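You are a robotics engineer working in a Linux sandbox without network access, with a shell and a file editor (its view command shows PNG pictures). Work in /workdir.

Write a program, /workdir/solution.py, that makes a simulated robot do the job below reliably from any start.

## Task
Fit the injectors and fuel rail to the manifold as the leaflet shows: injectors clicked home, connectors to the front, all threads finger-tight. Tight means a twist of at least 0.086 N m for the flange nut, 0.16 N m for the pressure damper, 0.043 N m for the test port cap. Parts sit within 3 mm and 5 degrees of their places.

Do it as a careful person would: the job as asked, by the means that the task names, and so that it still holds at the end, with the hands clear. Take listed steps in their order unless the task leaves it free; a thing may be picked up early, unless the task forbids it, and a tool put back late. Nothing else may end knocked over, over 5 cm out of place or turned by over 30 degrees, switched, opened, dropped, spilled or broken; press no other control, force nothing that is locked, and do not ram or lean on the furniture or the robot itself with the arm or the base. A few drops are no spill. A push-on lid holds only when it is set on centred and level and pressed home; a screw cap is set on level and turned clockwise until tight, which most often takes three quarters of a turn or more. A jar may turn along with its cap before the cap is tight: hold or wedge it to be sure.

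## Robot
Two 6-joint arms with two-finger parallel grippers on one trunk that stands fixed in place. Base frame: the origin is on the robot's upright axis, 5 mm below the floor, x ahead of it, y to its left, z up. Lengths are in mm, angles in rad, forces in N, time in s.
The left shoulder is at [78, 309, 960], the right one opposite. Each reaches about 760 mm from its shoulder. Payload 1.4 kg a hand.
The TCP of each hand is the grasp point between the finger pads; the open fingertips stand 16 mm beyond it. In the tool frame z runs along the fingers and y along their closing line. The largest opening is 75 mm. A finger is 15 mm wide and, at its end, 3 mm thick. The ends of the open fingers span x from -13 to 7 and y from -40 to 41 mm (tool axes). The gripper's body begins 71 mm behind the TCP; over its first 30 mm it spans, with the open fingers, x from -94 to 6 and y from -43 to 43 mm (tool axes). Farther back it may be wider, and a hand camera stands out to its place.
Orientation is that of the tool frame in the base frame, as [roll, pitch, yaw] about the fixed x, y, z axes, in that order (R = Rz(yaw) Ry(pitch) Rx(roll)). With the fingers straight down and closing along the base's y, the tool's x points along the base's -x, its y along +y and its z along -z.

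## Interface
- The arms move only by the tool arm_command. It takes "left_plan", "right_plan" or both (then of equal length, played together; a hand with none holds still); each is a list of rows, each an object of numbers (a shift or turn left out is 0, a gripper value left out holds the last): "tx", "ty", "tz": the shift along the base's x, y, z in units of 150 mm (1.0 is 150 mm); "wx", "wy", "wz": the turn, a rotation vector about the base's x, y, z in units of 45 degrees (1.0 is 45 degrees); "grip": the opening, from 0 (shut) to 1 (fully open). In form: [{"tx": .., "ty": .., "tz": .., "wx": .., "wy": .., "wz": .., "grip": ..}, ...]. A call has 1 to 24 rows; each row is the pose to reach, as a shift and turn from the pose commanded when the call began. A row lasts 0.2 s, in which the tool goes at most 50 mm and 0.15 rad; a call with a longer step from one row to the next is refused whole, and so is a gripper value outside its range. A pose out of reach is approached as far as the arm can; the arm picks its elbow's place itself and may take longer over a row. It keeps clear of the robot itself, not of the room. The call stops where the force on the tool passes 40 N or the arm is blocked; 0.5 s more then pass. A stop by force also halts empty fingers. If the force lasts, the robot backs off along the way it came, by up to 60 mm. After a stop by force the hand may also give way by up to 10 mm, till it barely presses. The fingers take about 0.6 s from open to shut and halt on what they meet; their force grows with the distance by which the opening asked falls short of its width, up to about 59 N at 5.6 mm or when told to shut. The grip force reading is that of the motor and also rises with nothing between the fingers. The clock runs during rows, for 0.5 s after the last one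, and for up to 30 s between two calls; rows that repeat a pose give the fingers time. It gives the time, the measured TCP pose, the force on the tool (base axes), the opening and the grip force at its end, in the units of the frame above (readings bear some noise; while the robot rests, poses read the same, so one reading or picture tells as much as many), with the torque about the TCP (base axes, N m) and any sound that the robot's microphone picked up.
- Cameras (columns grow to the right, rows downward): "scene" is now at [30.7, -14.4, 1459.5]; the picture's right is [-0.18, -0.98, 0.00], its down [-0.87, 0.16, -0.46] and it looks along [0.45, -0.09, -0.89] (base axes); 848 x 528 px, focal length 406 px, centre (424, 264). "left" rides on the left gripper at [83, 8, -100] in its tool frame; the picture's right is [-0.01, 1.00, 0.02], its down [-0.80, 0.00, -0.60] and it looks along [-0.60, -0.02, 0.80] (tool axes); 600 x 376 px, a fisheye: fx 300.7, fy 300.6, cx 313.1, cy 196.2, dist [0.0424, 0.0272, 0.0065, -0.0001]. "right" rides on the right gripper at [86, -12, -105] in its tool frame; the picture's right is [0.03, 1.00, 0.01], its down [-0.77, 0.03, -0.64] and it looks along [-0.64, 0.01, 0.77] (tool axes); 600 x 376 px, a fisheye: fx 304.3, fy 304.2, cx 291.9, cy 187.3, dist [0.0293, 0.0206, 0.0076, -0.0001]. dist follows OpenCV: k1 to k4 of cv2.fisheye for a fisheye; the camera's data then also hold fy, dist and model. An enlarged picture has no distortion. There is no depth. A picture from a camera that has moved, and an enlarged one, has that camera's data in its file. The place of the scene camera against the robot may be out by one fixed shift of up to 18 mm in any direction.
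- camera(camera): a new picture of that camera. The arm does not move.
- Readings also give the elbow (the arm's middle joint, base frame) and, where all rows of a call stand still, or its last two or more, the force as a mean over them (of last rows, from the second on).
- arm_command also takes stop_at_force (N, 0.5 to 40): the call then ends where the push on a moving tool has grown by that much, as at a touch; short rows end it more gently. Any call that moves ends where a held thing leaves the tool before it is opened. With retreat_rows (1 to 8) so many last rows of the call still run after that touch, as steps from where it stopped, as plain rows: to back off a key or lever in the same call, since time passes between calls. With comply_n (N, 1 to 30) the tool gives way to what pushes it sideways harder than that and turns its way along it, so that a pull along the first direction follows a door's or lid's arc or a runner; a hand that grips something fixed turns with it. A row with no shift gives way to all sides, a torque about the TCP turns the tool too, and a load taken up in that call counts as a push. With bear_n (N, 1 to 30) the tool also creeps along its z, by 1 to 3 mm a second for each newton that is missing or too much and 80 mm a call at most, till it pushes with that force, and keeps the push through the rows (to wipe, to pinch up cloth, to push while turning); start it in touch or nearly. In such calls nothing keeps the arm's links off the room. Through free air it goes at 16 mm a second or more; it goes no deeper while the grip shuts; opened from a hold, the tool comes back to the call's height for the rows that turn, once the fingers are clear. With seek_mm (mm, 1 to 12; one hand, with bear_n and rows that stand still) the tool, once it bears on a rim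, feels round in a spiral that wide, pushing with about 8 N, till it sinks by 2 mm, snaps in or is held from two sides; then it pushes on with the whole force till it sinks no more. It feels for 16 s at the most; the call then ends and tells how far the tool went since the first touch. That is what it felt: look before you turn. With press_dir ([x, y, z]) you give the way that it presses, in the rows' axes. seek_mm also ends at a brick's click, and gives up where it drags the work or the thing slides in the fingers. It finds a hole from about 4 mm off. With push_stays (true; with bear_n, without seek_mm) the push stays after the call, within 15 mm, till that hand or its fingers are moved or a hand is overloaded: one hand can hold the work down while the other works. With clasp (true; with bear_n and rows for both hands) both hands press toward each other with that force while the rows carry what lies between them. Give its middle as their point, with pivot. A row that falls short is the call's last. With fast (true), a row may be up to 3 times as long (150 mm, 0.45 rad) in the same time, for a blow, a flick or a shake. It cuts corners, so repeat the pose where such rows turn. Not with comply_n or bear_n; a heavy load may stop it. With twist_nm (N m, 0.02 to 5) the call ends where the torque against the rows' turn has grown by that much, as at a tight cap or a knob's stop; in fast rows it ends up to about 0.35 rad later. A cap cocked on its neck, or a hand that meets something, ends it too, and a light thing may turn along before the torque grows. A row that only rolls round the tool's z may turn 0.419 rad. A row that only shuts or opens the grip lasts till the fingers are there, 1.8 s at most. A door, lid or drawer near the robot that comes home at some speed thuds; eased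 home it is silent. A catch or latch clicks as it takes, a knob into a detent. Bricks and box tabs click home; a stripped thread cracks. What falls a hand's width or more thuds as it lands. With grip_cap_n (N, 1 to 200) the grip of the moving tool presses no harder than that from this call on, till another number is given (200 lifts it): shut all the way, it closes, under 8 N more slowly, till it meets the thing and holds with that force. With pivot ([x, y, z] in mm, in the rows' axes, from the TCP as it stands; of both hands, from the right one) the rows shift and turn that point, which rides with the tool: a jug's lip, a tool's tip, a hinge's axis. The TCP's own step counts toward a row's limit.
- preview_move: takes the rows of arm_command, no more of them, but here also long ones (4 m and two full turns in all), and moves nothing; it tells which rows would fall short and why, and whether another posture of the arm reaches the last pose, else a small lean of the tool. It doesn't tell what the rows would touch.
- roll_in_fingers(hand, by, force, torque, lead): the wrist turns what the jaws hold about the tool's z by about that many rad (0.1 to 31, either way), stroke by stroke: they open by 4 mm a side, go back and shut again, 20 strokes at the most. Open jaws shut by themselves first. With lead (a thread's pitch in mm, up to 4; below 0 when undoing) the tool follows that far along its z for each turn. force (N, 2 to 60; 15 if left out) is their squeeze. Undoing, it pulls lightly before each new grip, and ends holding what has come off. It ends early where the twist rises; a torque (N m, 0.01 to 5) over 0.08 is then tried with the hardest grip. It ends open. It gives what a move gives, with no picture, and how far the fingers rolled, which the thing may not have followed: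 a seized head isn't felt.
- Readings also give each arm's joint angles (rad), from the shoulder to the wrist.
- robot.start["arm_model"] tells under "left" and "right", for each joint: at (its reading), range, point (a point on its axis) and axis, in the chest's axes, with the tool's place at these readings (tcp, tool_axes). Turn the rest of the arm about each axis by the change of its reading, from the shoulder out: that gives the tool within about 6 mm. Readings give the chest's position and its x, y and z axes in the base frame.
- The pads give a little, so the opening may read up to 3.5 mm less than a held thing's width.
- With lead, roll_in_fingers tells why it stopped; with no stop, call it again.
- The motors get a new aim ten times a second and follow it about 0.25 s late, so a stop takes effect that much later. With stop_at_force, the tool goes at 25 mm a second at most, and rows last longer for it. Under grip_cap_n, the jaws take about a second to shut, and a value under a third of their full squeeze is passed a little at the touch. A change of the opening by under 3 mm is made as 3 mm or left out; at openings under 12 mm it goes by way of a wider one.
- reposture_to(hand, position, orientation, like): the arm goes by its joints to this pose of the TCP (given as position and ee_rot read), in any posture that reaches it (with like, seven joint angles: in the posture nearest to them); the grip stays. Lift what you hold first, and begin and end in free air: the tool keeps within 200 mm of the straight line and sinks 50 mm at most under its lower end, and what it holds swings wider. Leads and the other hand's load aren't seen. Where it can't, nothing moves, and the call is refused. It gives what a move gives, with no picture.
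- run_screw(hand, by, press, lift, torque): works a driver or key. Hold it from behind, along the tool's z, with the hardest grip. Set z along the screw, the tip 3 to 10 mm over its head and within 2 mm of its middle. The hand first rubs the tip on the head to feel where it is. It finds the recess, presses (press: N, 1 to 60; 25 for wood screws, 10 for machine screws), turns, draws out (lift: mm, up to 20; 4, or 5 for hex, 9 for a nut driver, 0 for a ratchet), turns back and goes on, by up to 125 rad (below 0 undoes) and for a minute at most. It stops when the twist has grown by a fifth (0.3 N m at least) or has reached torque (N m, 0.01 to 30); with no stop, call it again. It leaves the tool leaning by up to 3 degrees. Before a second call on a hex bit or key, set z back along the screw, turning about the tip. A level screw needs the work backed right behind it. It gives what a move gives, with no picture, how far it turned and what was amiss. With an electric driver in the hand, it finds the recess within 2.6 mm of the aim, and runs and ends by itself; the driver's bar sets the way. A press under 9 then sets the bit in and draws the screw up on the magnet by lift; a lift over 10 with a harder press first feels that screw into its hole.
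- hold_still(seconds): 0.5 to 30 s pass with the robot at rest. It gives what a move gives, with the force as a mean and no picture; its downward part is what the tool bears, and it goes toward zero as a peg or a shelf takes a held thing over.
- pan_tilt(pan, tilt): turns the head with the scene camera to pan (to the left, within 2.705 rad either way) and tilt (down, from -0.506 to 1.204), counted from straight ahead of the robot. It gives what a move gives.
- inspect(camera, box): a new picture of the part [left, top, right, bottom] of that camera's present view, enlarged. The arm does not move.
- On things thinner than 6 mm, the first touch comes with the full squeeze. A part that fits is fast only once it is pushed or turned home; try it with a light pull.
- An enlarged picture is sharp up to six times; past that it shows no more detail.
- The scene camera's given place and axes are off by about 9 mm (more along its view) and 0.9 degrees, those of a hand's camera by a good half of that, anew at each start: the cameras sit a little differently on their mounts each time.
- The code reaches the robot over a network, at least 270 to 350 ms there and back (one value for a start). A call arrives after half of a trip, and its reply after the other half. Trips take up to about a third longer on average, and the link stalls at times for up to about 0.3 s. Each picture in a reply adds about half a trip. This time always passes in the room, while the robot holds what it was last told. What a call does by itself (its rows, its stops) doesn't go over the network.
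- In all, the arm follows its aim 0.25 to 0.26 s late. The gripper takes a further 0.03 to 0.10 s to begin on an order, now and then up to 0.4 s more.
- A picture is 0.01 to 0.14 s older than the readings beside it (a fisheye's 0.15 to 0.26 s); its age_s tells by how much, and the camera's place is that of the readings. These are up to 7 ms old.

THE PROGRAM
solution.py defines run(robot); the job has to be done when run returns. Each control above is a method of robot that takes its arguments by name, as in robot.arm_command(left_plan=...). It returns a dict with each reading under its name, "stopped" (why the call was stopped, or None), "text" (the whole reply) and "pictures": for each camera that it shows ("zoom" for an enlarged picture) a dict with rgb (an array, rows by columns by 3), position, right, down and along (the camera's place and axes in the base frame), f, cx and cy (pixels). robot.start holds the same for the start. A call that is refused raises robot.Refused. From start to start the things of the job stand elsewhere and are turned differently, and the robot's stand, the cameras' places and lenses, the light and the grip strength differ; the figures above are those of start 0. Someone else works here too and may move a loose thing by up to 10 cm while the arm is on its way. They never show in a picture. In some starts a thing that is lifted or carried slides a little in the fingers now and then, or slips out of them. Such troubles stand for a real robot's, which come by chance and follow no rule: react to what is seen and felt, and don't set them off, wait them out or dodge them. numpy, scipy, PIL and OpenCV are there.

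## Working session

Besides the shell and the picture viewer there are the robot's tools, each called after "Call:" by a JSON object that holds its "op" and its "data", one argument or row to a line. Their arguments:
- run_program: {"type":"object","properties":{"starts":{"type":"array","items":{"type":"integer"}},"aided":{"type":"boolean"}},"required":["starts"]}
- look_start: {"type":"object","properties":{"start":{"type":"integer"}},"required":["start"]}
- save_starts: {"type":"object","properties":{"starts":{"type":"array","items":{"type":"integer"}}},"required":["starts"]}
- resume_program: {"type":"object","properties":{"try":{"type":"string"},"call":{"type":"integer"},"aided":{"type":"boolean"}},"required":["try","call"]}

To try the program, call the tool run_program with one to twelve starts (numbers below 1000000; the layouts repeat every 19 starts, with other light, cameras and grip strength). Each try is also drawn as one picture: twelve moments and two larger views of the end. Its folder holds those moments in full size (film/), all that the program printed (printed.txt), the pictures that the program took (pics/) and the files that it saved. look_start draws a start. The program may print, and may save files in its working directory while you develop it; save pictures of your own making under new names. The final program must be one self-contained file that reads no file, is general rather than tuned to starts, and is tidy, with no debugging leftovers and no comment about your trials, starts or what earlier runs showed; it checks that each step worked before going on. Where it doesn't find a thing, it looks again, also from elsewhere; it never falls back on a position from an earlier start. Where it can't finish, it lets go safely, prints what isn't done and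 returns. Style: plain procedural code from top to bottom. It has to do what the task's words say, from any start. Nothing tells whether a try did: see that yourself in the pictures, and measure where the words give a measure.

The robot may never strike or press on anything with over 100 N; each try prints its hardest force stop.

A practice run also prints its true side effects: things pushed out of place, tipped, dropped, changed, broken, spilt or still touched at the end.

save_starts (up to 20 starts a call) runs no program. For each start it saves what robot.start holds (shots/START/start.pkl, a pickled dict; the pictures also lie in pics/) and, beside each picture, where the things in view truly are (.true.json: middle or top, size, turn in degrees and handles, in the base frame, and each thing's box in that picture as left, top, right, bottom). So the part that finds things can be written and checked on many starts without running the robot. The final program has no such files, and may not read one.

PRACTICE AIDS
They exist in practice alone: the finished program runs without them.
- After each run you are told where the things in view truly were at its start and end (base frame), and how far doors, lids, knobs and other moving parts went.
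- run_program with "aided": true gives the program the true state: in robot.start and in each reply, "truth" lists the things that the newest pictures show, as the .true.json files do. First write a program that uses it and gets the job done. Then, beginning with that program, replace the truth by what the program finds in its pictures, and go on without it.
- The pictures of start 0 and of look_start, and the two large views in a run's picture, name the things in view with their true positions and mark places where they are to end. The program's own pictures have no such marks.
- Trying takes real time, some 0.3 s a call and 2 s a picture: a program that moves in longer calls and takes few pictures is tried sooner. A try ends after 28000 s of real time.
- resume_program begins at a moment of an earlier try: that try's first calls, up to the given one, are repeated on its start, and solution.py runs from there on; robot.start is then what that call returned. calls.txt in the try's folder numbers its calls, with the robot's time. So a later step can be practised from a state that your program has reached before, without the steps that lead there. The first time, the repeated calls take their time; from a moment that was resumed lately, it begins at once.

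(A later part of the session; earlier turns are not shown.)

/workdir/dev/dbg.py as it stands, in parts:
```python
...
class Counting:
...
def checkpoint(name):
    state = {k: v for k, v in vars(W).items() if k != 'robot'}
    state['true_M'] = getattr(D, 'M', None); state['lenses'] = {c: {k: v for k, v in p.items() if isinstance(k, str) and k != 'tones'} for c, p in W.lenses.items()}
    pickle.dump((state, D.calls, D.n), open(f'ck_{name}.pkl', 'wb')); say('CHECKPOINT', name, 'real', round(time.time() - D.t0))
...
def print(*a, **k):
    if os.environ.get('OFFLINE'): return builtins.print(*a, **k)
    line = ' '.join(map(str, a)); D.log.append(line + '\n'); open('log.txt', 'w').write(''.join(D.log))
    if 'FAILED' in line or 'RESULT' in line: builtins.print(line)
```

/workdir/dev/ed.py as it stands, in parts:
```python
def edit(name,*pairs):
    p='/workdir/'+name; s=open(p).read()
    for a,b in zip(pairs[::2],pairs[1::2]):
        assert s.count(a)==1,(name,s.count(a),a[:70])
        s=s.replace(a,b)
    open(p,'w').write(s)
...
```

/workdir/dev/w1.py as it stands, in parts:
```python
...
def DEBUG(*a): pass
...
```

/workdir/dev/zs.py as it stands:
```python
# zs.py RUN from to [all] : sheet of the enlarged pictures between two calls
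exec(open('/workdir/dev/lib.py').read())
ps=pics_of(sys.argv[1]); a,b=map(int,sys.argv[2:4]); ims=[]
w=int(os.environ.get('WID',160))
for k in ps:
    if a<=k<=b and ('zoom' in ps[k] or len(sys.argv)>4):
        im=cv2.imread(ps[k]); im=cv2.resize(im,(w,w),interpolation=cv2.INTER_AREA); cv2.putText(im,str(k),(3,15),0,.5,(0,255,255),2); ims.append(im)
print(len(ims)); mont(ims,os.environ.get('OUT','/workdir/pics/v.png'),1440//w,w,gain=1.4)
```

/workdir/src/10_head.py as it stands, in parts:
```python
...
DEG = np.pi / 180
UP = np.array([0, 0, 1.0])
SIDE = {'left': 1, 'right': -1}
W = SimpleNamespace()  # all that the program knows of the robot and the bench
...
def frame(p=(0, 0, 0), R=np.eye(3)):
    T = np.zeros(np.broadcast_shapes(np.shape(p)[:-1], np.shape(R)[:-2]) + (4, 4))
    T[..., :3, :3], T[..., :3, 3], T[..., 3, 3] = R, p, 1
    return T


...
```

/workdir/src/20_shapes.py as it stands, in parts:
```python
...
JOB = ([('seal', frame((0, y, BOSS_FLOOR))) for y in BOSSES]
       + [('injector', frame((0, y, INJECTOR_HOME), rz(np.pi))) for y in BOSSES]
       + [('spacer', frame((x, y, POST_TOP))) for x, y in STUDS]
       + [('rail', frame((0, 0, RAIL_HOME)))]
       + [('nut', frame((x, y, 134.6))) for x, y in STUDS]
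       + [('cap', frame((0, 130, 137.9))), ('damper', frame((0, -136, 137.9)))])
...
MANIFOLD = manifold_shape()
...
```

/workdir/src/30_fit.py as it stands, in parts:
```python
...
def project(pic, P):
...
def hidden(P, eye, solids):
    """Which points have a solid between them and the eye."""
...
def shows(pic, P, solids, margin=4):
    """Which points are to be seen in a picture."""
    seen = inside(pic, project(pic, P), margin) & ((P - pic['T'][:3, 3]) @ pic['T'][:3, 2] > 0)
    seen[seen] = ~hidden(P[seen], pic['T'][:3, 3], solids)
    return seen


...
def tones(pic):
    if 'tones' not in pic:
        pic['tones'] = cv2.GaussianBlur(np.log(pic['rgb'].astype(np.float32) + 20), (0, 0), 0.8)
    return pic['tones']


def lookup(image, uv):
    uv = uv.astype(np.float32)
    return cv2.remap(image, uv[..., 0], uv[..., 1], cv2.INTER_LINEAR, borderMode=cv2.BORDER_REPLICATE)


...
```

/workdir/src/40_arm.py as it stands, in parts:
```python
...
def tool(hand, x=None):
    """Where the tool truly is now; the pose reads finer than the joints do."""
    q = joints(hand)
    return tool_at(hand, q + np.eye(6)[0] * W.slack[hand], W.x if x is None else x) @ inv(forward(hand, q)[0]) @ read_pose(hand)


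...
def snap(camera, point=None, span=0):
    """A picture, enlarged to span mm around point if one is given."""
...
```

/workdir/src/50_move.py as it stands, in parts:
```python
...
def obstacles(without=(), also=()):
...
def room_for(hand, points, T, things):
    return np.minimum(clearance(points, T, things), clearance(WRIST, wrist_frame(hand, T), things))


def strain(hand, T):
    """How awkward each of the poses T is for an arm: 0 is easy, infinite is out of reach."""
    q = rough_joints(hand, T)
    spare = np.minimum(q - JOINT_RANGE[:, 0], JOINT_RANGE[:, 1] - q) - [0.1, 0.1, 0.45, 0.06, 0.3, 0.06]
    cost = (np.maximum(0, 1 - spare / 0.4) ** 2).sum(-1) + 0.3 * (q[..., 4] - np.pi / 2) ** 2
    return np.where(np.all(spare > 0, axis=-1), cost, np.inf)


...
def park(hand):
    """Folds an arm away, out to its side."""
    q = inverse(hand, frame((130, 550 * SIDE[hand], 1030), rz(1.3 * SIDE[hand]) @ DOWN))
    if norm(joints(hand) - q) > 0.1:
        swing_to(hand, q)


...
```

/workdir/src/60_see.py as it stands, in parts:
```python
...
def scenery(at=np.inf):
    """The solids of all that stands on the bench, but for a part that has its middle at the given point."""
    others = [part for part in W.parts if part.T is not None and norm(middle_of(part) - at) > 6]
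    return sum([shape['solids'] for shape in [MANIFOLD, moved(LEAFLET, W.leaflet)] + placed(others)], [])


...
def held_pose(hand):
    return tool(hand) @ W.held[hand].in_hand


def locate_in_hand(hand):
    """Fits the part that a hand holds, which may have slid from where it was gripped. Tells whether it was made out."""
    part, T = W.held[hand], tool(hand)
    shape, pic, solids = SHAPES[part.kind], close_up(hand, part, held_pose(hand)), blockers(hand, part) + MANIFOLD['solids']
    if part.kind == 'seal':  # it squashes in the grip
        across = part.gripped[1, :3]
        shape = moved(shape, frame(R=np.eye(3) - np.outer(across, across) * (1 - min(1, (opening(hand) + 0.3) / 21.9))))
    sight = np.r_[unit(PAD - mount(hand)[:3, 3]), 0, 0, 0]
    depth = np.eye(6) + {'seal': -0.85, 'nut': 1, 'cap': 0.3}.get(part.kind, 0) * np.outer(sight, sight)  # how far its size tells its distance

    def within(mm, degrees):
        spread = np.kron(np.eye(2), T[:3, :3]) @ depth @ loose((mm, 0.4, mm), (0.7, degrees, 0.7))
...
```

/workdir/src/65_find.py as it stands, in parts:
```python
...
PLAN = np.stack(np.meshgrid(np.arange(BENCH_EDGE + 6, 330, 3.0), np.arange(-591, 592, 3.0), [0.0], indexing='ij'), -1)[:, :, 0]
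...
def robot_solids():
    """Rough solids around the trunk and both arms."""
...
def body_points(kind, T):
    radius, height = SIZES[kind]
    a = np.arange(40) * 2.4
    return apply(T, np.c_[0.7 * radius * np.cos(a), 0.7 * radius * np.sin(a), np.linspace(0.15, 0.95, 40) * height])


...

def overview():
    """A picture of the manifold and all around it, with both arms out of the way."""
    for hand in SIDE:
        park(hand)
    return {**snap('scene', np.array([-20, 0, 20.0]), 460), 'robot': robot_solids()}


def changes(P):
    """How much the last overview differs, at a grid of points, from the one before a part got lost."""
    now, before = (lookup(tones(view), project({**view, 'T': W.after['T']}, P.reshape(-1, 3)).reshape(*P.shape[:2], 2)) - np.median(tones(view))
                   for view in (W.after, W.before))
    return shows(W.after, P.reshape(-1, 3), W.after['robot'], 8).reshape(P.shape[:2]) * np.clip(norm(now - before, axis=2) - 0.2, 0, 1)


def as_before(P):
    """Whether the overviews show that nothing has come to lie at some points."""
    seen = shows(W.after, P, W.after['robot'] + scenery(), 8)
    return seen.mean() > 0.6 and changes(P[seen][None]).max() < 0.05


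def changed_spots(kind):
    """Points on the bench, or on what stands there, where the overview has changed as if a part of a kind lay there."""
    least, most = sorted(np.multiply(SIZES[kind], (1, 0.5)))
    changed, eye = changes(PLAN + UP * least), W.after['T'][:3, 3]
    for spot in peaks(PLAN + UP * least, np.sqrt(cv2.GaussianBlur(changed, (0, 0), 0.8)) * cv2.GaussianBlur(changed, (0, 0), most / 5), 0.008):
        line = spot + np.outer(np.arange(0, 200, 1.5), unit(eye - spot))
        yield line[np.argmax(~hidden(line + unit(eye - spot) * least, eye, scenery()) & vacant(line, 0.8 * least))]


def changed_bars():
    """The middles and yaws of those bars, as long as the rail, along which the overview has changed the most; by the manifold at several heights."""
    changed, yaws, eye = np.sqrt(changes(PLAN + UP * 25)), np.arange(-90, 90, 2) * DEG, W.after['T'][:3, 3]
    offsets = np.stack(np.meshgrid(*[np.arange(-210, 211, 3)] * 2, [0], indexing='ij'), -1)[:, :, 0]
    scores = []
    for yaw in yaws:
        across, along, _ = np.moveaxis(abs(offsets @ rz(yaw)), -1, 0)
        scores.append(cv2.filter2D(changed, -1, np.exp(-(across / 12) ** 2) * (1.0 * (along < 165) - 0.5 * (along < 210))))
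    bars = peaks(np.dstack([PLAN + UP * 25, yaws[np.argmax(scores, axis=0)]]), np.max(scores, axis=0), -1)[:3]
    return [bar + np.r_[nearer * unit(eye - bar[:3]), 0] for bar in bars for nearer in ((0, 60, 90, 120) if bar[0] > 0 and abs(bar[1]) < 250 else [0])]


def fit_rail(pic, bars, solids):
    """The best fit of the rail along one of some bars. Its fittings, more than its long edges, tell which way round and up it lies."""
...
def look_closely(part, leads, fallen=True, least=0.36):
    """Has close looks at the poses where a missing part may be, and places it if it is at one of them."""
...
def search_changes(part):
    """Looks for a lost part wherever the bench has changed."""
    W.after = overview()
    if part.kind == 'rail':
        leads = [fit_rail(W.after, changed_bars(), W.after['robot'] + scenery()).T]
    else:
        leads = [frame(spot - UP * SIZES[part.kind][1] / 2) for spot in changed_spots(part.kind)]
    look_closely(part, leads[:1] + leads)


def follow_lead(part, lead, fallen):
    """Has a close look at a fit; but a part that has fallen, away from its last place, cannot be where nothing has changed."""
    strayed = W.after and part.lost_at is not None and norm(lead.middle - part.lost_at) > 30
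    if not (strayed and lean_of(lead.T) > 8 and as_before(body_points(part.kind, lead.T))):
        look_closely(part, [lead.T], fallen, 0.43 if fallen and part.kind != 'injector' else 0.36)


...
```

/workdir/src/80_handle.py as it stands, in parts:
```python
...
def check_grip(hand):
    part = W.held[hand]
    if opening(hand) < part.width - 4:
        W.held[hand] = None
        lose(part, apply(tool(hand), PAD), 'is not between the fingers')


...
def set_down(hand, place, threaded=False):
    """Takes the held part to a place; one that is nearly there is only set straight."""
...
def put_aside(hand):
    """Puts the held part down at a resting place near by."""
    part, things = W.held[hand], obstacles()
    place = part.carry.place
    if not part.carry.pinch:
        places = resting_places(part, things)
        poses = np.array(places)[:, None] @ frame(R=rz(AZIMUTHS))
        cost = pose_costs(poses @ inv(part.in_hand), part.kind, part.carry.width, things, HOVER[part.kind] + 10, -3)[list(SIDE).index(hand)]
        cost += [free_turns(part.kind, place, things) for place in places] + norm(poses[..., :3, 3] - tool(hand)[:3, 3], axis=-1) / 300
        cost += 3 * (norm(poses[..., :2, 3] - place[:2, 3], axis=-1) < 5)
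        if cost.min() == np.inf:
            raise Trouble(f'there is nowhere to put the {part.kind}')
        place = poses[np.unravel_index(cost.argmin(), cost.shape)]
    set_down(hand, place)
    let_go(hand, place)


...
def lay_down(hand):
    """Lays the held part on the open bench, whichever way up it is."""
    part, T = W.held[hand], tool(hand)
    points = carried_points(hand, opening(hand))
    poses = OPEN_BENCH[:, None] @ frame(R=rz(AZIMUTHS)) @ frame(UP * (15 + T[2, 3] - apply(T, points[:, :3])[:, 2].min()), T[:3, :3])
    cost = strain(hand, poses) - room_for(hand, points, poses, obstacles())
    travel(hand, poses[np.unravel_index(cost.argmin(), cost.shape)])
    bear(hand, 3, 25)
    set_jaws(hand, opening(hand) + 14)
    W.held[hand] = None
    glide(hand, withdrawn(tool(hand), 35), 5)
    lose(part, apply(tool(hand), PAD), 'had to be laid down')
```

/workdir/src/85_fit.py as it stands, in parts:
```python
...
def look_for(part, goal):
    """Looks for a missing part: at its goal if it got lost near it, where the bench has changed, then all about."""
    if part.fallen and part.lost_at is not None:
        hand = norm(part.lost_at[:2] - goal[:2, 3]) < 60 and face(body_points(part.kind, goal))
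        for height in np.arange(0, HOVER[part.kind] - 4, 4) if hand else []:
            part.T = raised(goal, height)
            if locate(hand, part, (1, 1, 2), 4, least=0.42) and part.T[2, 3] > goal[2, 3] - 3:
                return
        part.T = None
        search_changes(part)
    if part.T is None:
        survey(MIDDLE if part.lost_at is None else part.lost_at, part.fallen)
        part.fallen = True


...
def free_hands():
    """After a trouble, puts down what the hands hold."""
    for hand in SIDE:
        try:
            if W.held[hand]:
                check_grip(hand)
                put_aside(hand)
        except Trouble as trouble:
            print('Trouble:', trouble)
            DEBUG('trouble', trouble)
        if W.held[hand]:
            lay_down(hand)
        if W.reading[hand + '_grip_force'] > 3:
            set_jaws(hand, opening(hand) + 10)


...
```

View /workdir/pics/v.png

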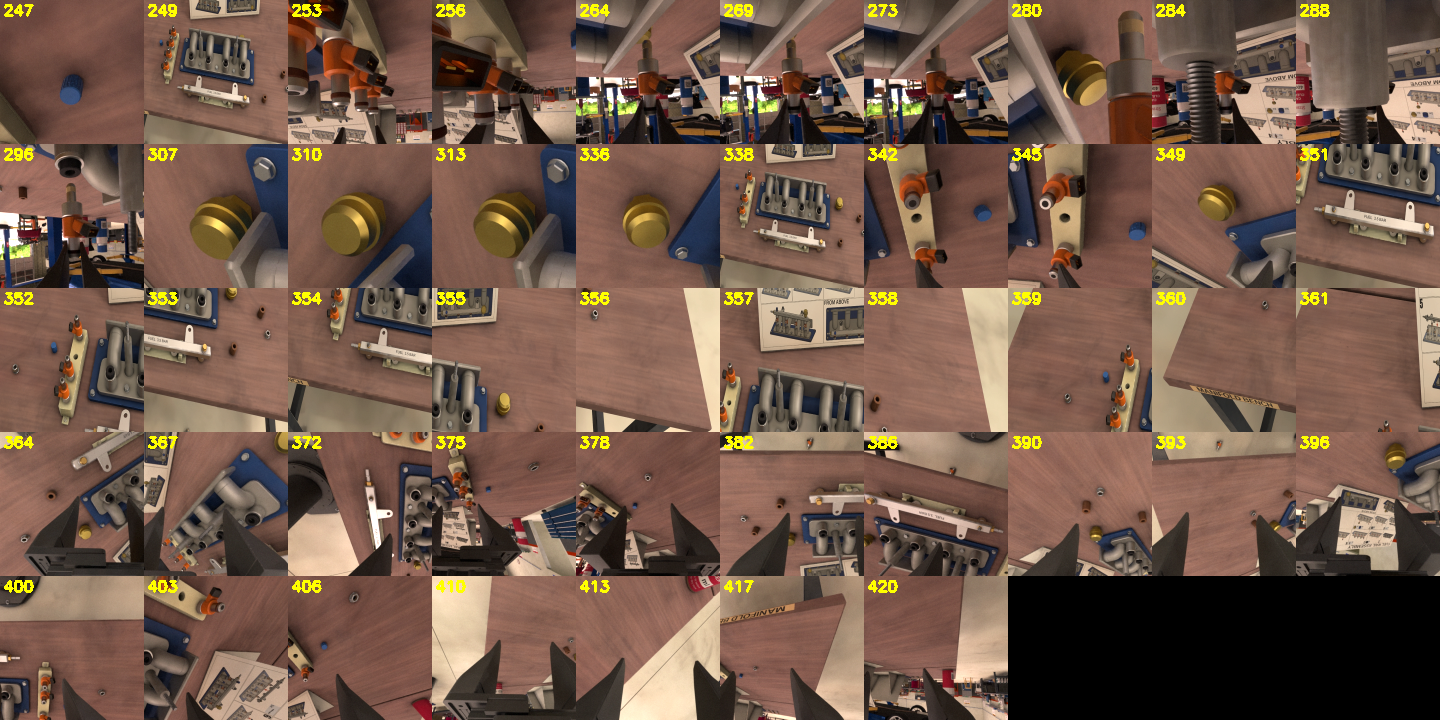

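View /workdir/runs/072_start279/film.png

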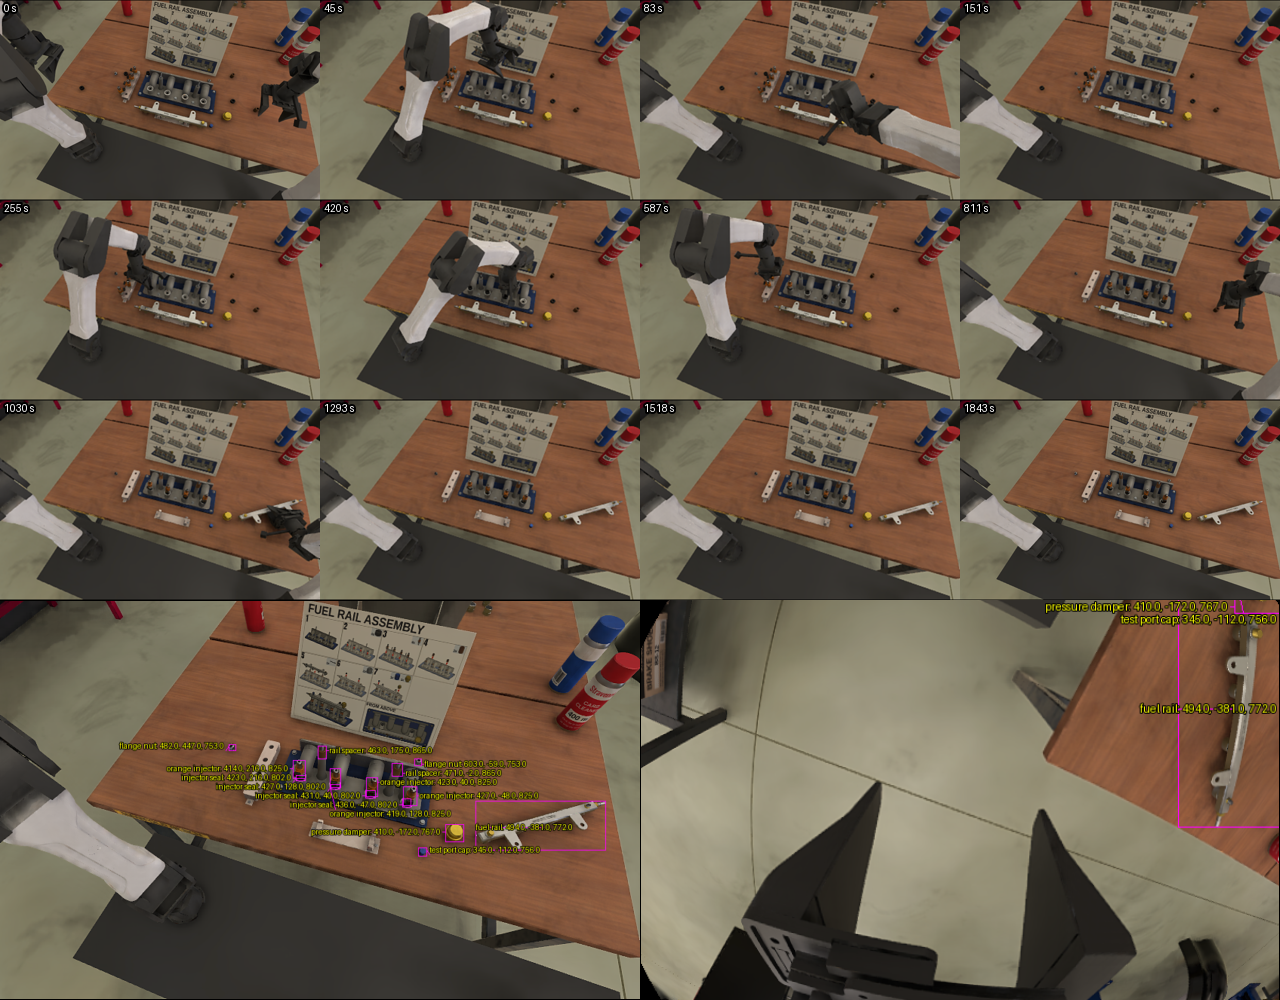

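```bash
cd /workdir && awk '{printf "%s", substr($4,1,1)}' runs/072_start279/calls.txt | fold -w 100 | cat -n | sed -n 5,7p; WID=200 python dev/zs.py 072_start279 455 560 all; grep -n "def plug_turn" -A22 src/30_fit.py; grep -n "def shows" -A8 src/30_fit.py; grep -n "def hidden" -A14 src/*.py | cut -c1-170
```

```text
     5	aciaaaaciaaiaciaaaiaaaaaciaaciaciaaaaciaiaaccaacaaaaaaiaaccaaaccaaacaaaaaaaaaaaaaaaaccaccaaccaaaacaa
     6	aaaaaaaaaaaaccaaccaaaacaaaaaiaaccaaccaiiiiiiiiiiiiiaaciaciaaaciaaciaaciaciaciaciaciaciaaciaciaciacia
     7	ciaciaciaiaccaaccaiiiiiiiiiiiiiaaciaaaaciaciaciaaciaciaciaciaciaaciaciaciaciaciaciaciaciaciaiaccaacc
40
188:def plug_turn(T, pic, blockers):
189-    """The turn about its axis that takes the connector of an injector at T to where the picture has its edges and its black hood."""
190-    eye, middle = pic['T'][:3, 3], apply(T, UP * 45)
191-    scale, blockers = pic['f'] / norm(middle - eye), in_line(blockers, eye, middle, 32)
192-    shrink = max(1, round(scale / 2))
193-    maps, turns, scores = edge_maps(pic, shrink), np.arange(-180, 180, 3) * DEG, []
194-    hood = apply(PLUG_FRAME, [(x, y, z) for x in (19, 22.5, 26) for y in (-6, -2, 2, 6) for z in (-3, 3)])
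195-    for turn in turns:
196-        pose = T @ frame(R=rz(turn))
197-        shape = moved({**SHAPES['injector'], 'edges': PLUG['edges']}, pose)
198-        P, tangent = outline(shape, pic, blockers, scale)
199-        uv, normal, _ = linearise(pic, P, tangent, middle)
200-        u, v = np.minimum((uv + 0.5) / shrink, np.array(maps.shape[:0:-1]) - 1).astype(int).T
201-        edges = (maps[np.round(heading(normal.T) * 8 / np.pi).astype(int) % 8, v, u] - 0.03).sum()
202-        P = apply(pose, hood)
203-        u, v = project(pic, P[shows(pic, P, blockers + shape['solids'][2:])]).round().astype(int).T
204-        black = np.clip((4.45 - tones(pic)[v, u].max(-1)) / 0.2, -1, 1).sum()
205-        scores.append(edges + black / 4 - min(3, abs(turn) / (3 * DEG)) + 10 * min(0, P[:, 2].min() + 3))
206-    return turns[np.argmax(scores)]
207-
208-
209-def fit_kind(kind, T, pic, prior, pivot, blockers, tries=3):
210-    """As search, for a part of a kind. An injector may be turned any way about its axis."""
47:def shows(pic, P, solids, margin=4):
48-    """Which points are to be seen in a picture."""
49-    seen = inside(pic, project(pic, P), margin) & ((P - pic['T'][:3, 3]) @ pic['T'][:3, 2] > 0)
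50-    seen[seen] = ~hidden(P[seen], pic['T'][:3, 3], solids)
51-    return seen
52-
53-
54-def outline(shape, pic, blockers=(), spacing=4.0):
55-    """Points and tangents on those edges of a shape that the picture shows, a few pixels apart."""
src/30_fit.py:29:def hidden(P, eye, solids):
src/30_fit.py-30-    """Which points have a solid between them and the eye."""
src/30_fit.py-31-    length = norm(eye - P, axis=1)
src/30_fit.py-32-    way = (eye - P) / length[:, None]
src/30_fit.py-33-    out = np.zeros(len(P), bool)
src/30_fit.py-34-    for planes, middle, size in solids:
src/30_fit.py-35-        to = middle - P
src/30_fit.py-36-        along = (to * way).sum(1)
src/30_fit.py-37-        i = np.flatnonzero(~out & ((to ** 2).sum(1) - along ** 2 < size ** 2) & (along > -size))
src/30_fit.py-38-        if len(i):
src/30_fit.py-39-            height = P[i] @ planes[:, :3].T + planes[:, 3] + 0.25
src/30_fit.py-40-            rate = way[i] @ planes[:, :3].T
src/30_fit.py-41-            t = -height / np.where(abs(rate) < 1e-9, 1e-9, rate)
src/30_fit.py-42-            enter = np.maximum(np.where(rate <= -1e-9, t, -1e9).max(1), 0.8)
src/30_fit.py-43-            out[i] = enter < np.minimum(np.where(rate > -1e-9, t, 1e9).min(1), length[i])
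```

View /workdir/pics/v.png

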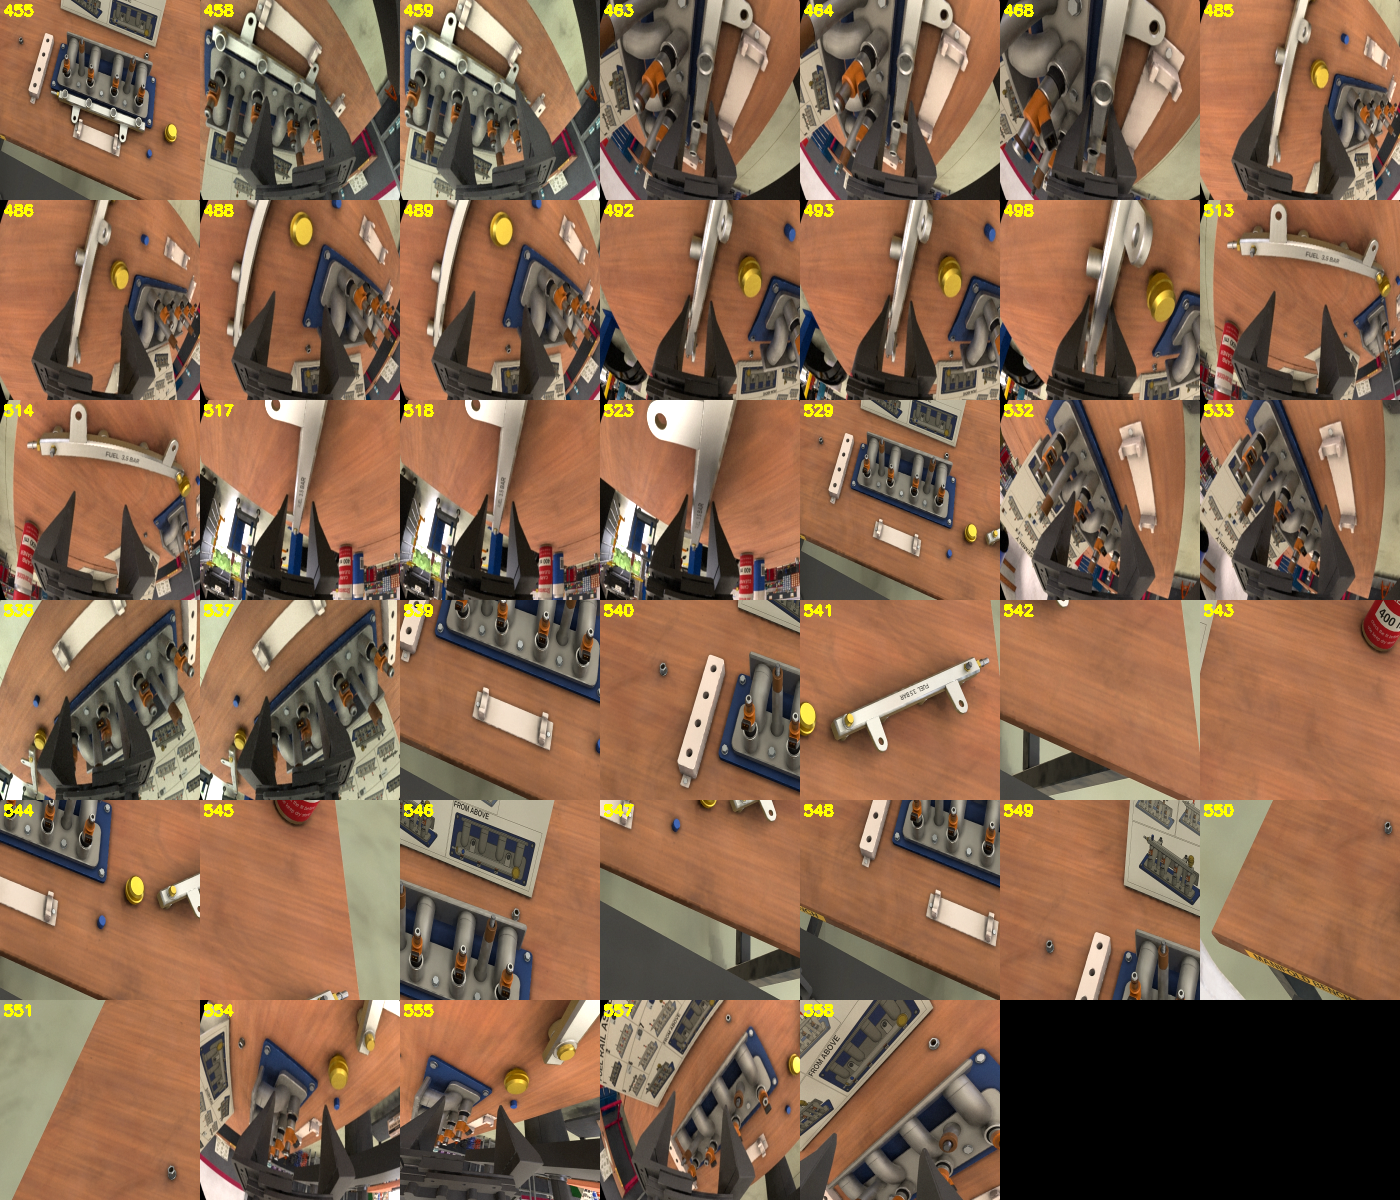

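```bash
cd /workdir && python - <<'E'
exec(open('/workdir/dev/ed.py').read())
edit('src/65_find.py',
'''def overview():
    """A picture of the manifold and all around it, with both arms out of the way."""
    for hand in SIDE:
        park(hand)
    return {**snap('scene', np.array([-20, 0, 20.0]), 460), 'robot': robot_solids()}


def changes(P):
    """How much the last overview differs, at a grid of points, from the one before a part got lost."""
    now, before = (lookup(tones(view), project({**view, 'T': W.after['T']}, P.reshape(-1, 3)).reshape(*P.shape[:2], 2)) - np.median(tones(view))
                   for view in (W.after, W.before))
    return shows(W.after, P.reshape(-1, 3), W.after['robot'], 8).reshape(P.shape[:2]) * np.clip(norm(now - before, axis=2) - 0.2, 0, 1)
''', '''def overview(whole=False):
    """A picture of the manifold and all around it, or the scene camera's whole view, with both arms out of the way."""
    for hand in SIDE:
        park(hand)
    return {**snap('scene', None if whole else np.array([-20, 0, 20.0]), 460), 'robot': robot_solids()}


def changes(P, before, after):
    """How much two overviews differ at a grid of points."""
    old, new = (lookup(tones(view), project({**view, 'T': after['T']}, P.reshape(-1, 3)).reshape(*P.shape[:2], 2)) - np.median(tones(view))
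                for view in (before, after))
    return shows(after, P.reshape(-1, 3), after['robot'], 8).reshape(P.shape[:2]) * np.clip(norm(new - old, axis=2) - 0.2, 0, 1)
''',
"changes(P[seen][None]).max()", "changes(P[seen][None], W.before, W.after).max()",
"changes(PLAN + UP * least), W.after", "changes(PLAN + UP * least, W.before, W.after), W.after",
'''def changed_bars():
    """The middles and yaws of those bars, as long as the rail, along which the overview has changed the most; by the manifold at several heights."""
    changed, yaws, eye = np.sqrt(changes(PLAN + UP * 25)), np.arange(-90, 90, 2) * DEG, W.after['T'][:3, 3]
''', '''def changed_bars(before, after):
    """The middles and yaws of those bars, as long as the rail, along which two overviews differ the most; by the manifold at several heights."""
    changed, yaws, eye = np.sqrt(changes(PLAN + UP * 25, before, after)), np.arange(-90, 90, 2) * DEG, after['T'][:3, 3]
''',
"fit_rail(W.after, changed_bars(), ", "fit_rail(W.after, changed_bars(W.before, W.after), ",
'''def follow_lead(''', '''def search_far(rail):
    """Looks for the lost rail wherever the scene camera's whole view has changed since the job began."""
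    bars = changed_bars(W.lenses['scene'], overview(whole=True))
    fits = [fit_rail(snap('scene', bar[:3], 400), [bar], robot_solids() + scenery()) for bar in bars]
    look_closely(rail, [max(fits, key=merit).T] * 2)


def follow_lead(''')
edit('src/85_fit.py', '''        search_changes(part)
    if part.T is None:
''', '''        search_changes(part)
        if part.T is None and part.kind == 'rail':
            search_far(part)
    if part.T is None:
''', '''    for hand in SIDE:
        try:
            if W.held[hand]:
                check_grip(hand)
                put_aside(hand)
        except Trouble as trouble:
            print('Trouble:', trouble)
            DEBUG('trouble', trouble)
''', '''    for hand in SIDE:
        for _ in range(3):
            try:
                if W.held[hand]:
                    check_grip(hand)
                    put_aside(hand)
            except Trouble as trouble:
                print('Trouble:', trouble)
                DEBUG('trouble', trouble)
''')
edit('src/80_handle.py', '''        place = poses[np.unravel_index(cost.argmin(), cost.shape)]
    set_down(hand, place)''', '''        place = part.carry.place = poses[np.unravel_index(cost.argmin(), cost.shape)]
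    set_down(hand, place)''',
'''    """Lays the held part on the open bench, whichever way up it is."""''', '''    """Lays the held part on the open bench, well away from the edge, whichever way up it is."""''',
"cost = strain(hand, poses) - room_for(hand, points, poses, obstacles())", "cost = strain(hand, poses) - room_for(hand, points, poses, obstacles()) + np.maximum(0, -poses[..., 0, 3]) / 15")
edit('src/60_see.py', '''    """Fits the part that a hand holds, which may have slid from where it was gripped. Tells whether it was made out."""
    part, T = W.held[hand], tool(hand)
''', '''    """Fits the part that a hand holds, which may have slid from where it was gripped. Tells whether it was made out or is out of sight."""
    part, T = W.held[hand], tool(hand)
    if hidden(body_points(part.kind, held_pose(hand)), eye(hand)[:3, 3], MANIFOLD['solids']).mean() > 0.3:
        return True
''')
E
ls runs/072_start279/pics | grep scene; cat > dev/x13.py <<'E'
# resume 279 with the rail lost
HOME, LOST = 10, 'rail'
def get_ready(robot):
    global survey
    pics = {}
    for c in ('scene', 'left', 'right'):
        r = robot.camera(camera=c); pics[c] = r['pictures'][c]
    wrapped = Counting(robot); wrapped.start = {**robot.start, **r, 'pictures': pics}
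    D.M = None
    true_survey = survey
    def survey(*a):
        global survey
        for part, (kind, goal) in list(zip(W.parts, JOB))[:HOME]: part.T, part.home = goal, True
        W.parts[10].T = frame((-600, 0, 0))
        survey = true_survey
        survey(*a)
        W.parts[10].T, W.parts[10].fallen, W.parts[10].lost_at = None, True, np.array([40, -440, 50.])
    real_ready(wrapped)
    W.lenses['scene'] = {k: v for k, v in W.lenses['scene'].items() if k in pics['scene'] or k == 'T'}
    W.lenses['scene']['rgb'] = cv2.imread(FIRST_PIC)[:, :, ::-1].copy()
    checkpoint('00')
E
grep -n "def tones" -A8 src/30_fit.py
```

```text
000_scene.json
000_scene.png
004_scene.json
004_scene.png
72:def tones(pic):
73-    if 'tones' not in pic:
74-        pic['tones'] = cv2.GaussianBlur(np.log(pic['rgb'].astype(np.float32) + 20), (0, 0), 0.8)
75-    return pic['tones']
76-
77-
78-def lookup(image, uv):
79-    uv = uv.astype(np.float32)
80-    return cv2.remap(image, uv[..., 0], uv[..., 1], cv2.INTER_LINEAR, borderMode=cv2.BORDER_REPLICATE)
```

```bash
cd /workdir && ls runs | tail -30 && cat mk.sh fin.sh && cat dev/x13.py
```

```text
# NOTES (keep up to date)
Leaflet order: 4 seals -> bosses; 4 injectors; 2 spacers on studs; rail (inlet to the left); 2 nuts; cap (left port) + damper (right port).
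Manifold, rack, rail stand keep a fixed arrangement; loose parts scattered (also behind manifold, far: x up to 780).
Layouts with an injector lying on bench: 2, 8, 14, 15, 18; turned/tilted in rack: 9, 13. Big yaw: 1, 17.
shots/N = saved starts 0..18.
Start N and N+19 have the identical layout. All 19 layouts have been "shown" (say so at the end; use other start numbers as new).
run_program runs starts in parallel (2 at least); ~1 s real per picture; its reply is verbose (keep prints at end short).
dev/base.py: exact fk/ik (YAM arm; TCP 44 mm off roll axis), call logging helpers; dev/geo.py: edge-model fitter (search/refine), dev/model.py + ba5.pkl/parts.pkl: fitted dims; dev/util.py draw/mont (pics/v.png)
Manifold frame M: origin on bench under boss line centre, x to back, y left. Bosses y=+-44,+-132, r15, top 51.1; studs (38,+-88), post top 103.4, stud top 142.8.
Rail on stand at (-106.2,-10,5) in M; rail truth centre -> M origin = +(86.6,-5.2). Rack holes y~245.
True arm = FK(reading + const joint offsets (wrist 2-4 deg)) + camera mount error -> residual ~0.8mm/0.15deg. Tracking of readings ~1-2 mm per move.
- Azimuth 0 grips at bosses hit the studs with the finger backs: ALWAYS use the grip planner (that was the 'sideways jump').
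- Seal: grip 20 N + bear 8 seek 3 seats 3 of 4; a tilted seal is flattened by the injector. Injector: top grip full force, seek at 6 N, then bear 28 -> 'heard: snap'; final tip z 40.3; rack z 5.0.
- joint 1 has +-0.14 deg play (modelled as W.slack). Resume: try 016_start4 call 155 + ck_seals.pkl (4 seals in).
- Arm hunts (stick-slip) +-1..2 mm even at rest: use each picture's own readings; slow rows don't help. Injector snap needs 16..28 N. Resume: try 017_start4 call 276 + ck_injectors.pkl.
0:020_start0:65 1:021_start1:47 2:021_start2:61 3:021_start3:63 4:021_start4:59 5:021_start5:64 6:021_start6:63 7:021_start7:63 8:021_start8:60 9:021_start9:62 10:022_start10:63 11:022_start11:63 12:022_start12:59 13:022_start13:63 14:022_start14:63 15:022_start15:64 16:022_start16:60 17:022_start17:60 18:022_start18:62 
069_start262
069_start263
070_start255
070_start259
070_start262
070_start263
071_start264
071_start265
071_start266
071_start267
071_start268
071_start269
071_start270
071_start271
071_start272
071_start273
071_start274
071_start275
072_start276
072_start277
072_start278
072_start279
072_start280
072_start281
072_start282
072_start283
072_start284
072_start285
072_start286
072_start287
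#!/bin/bash
# development build: src + debugging helpers + the given python statements
cd /workdir && (cat src/[1-9]*.py dev/dbg.py dev/dbg_run.py; for a in "$@"; do if [ -f "$a" ]; then cat "$a"; else echo "$a"; fi; done) > solution.py && python -m py_compile solution.py && wc -l solution.py
#!/bin/bash
# final build: src without the DEBUG lines
cd /workdir && cat src/[1-9]*.py | grep -v "^ *DEBUG(" > solution.py && python -m py_compile solution.py && wc -l solution.py && ! grep -n DEBUG solution.py
# resume 279 with the rail lost
HOME, LOST = 10, 'rail'
def get_ready(robot):
    global survey
    pics = {}
    for c in ('scene', 'left', 'right'):
        r = robot.camera(camera=c); pics[c] = r['pictures'][c]
    wrapped = Counting(robot); wrapped.start = {**robot.start, **r, 'pictures': pics}
    D.M = None
    true_survey = survey
    def survey(*a):
        global survey
        for part, (kind, goal) in list(zip(W.parts, JOB))[:HOME]: part.T, part.home = goal, True
        W.parts[10].T = frame((-600, 0, 0))
        survey = true_survey
        survey(*a)
        W.parts[10].T, W.parts[10].fallen, W.parts[10].lost_at = None, True, np.array([40, -440, 50.])
    real_ready(wrapped)
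    W.lenses['scene'] = {k: v for k, v in W.lenses['scene'].items() if k in pics['scene'] or k == 'T'}
    W.lenses['scene']['rgb'] = cv2.imread(FIRST_PIC)[:, :, ::-1].copy()
    checkpoint('00')
```

```bash
cd /workdir && cat src/[1-9]*.py | grep -v "^ *DEBUG(" > /tmp/cur.py && diff dev/final_v5.py /tmp/cur.py
```

```text
1025c1025
<     """Fits the part that a hand holds, which may have slid from where it was gripped. Tells whether it was made out."""
---
>     """Fits the part that a hand holds, which may have slid from where it was gripped. Tells whether it was made out or is out of sight."""
1026a1027,1028
>     if hidden(body_points(part.kind, held_pose(hand)), eye(hand)[:3, 3], MANIFOLD['solids']).mean() > 0.3:
>         return True
1167,1168c1169,1170
< def overview():
<     """A picture of the manifold and all around it, with both arms out of the way."""
---
> def overview(whole=False):
>     """A picture of the manifold and all around it, or the scene camera's whole view, with both arms out of the way."""
1171c1173
<     return {**snap('scene', np.array([-20, 0, 20.0]), 460), 'robot': robot_solids()}
---
>     return {**snap('scene', None if whole else np.array([-20, 0, 20.0]), 460), 'robot': robot_solids()}
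1174,1178c1176,1180
< def changes(P):
<     """How much the last overview differs, at a grid of points, from the one before a part got lost."""
<     now, before = (lookup(tones(view), project({**view, 'T': W.after['T']}, P.reshape(-1, 3)).reshape(*P.shape[:2], 2)) - np.median(tones(view))
<                    for view in (W.after, W.before))
<     return shows(W.after, P.reshape(-1, 3), W.after['robot'], 8).reshape(P.shape[:2]) * np.clip(norm(now - before, axis=2) - 0.2, 0, 1)
---
> def changes(P, before, after):
>     """How much two overviews differ at a grid of points."""
>     old, new = (lookup(tones(view), project({**view, 'T': after['T']}, P.reshape(-1, 3)).reshape(*P.shape[:2], 2)) - np.median(tones(view))
>                 for view in (before, after))
>     return shows(after, P.reshape(-1, 3), after['robot'], 8).reshape(P.shape[:2]) * np.clip(norm(new - old, axis=2) - 0.2, 0, 1)
1184c1186
<     return seen.mean() > 0.6 and changes(P[seen][None]).max() < 0.05
---
>     return seen.mean() > 0.6 and changes(P[seen][None], W.before, W.after).max() < 0.05
1190c1192
<     changed, eye = changes(PLAN + UP * least), W.after['T'][:3, 3]
---
>     changed, eye = changes(PLAN + UP * least, W.before, W.after), W.after['T'][:3, 3]
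1196,1198c1198,1200
< def changed_bars():
<     """The middles and yaws of those bars, as long as the rail, along which the overview has changed the most; by the manifold at several heights."""
<     changed, yaws, eye = np.sqrt(changes(PLAN + UP * 25)), np.arange(-90, 90, 2) * DEG, W.after['T'][:3, 3]
---
> def changed_bars(before, after):
>     """The middles and yaws of those bars, as long as the rail, along which two overviews differ the most; by the manifold at several heights."""
>     changed, yaws, eye = np.sqrt(changes(PLAN + UP * 25, before, after)), np.arange(-90, 90, 2) * DEG, after['T'][:3, 3]
1320c1322
<         leads = [fit_rail(W.after, changed_bars(), W.after['robot'] + scenery()).T]
---
>         leads = [fit_rail(W.after, changed_bars(W.before, W.after), W.after['robot'] + scenery()).T]
1325a1328,1334
> def search_far(rail):
>     """Looks for the lost rail wherever the scene camera's whole view has changed since the job began."""
>     bars = changed_bars(W.lenses['scene'], overview(whole=True))
>     fits = [fit_rail(snap('scene', bar[:3], 400), [bar], robot_solids() + scenery()) for bar in bars]
>     look_closely(rail, [max(fits, key=merit).T] * 2)
> 
> 
1911c1920
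<         place = poses[np.unravel_index(cost.argmin(), cost.shape)]
---
>         place = part.carry.place = poses[np.unravel_index(cost.argmin(), cost.shape)]
1945c1954
<     """Lays the held part on the open bench, whichever way up it is."""
---
>     """Lays the held part on the open bench, well away from the edge, whichever way up it is."""
1949c1958
<     cost = strain(hand, poses) - room_for(hand, points, poses, obstacles())
---
>     cost = strain(hand, poses) - room_for(hand, points, poses, obstacles()) + np.maximum(0, -poses[..., 0, 3]) / 15
1997a2007,2008
>         if part.T is None and part.kind == 'rail':
>             search_far(part)
2081,2086c2092,2098
<         try:
<             if W.held[hand]:
<                 check_grip(hand)
<                 put_aside(hand)
<         except Trouble as trouble:
<             print('Trouble:', trouble)
---
>         for _ in range(3):
>             try:
>                 if W.held[hand]:
>                     check_grip(hand)
>                     put_aside(hand)
>             except Trouble as trouble:
>                 print('Trouble:', trouble)
```

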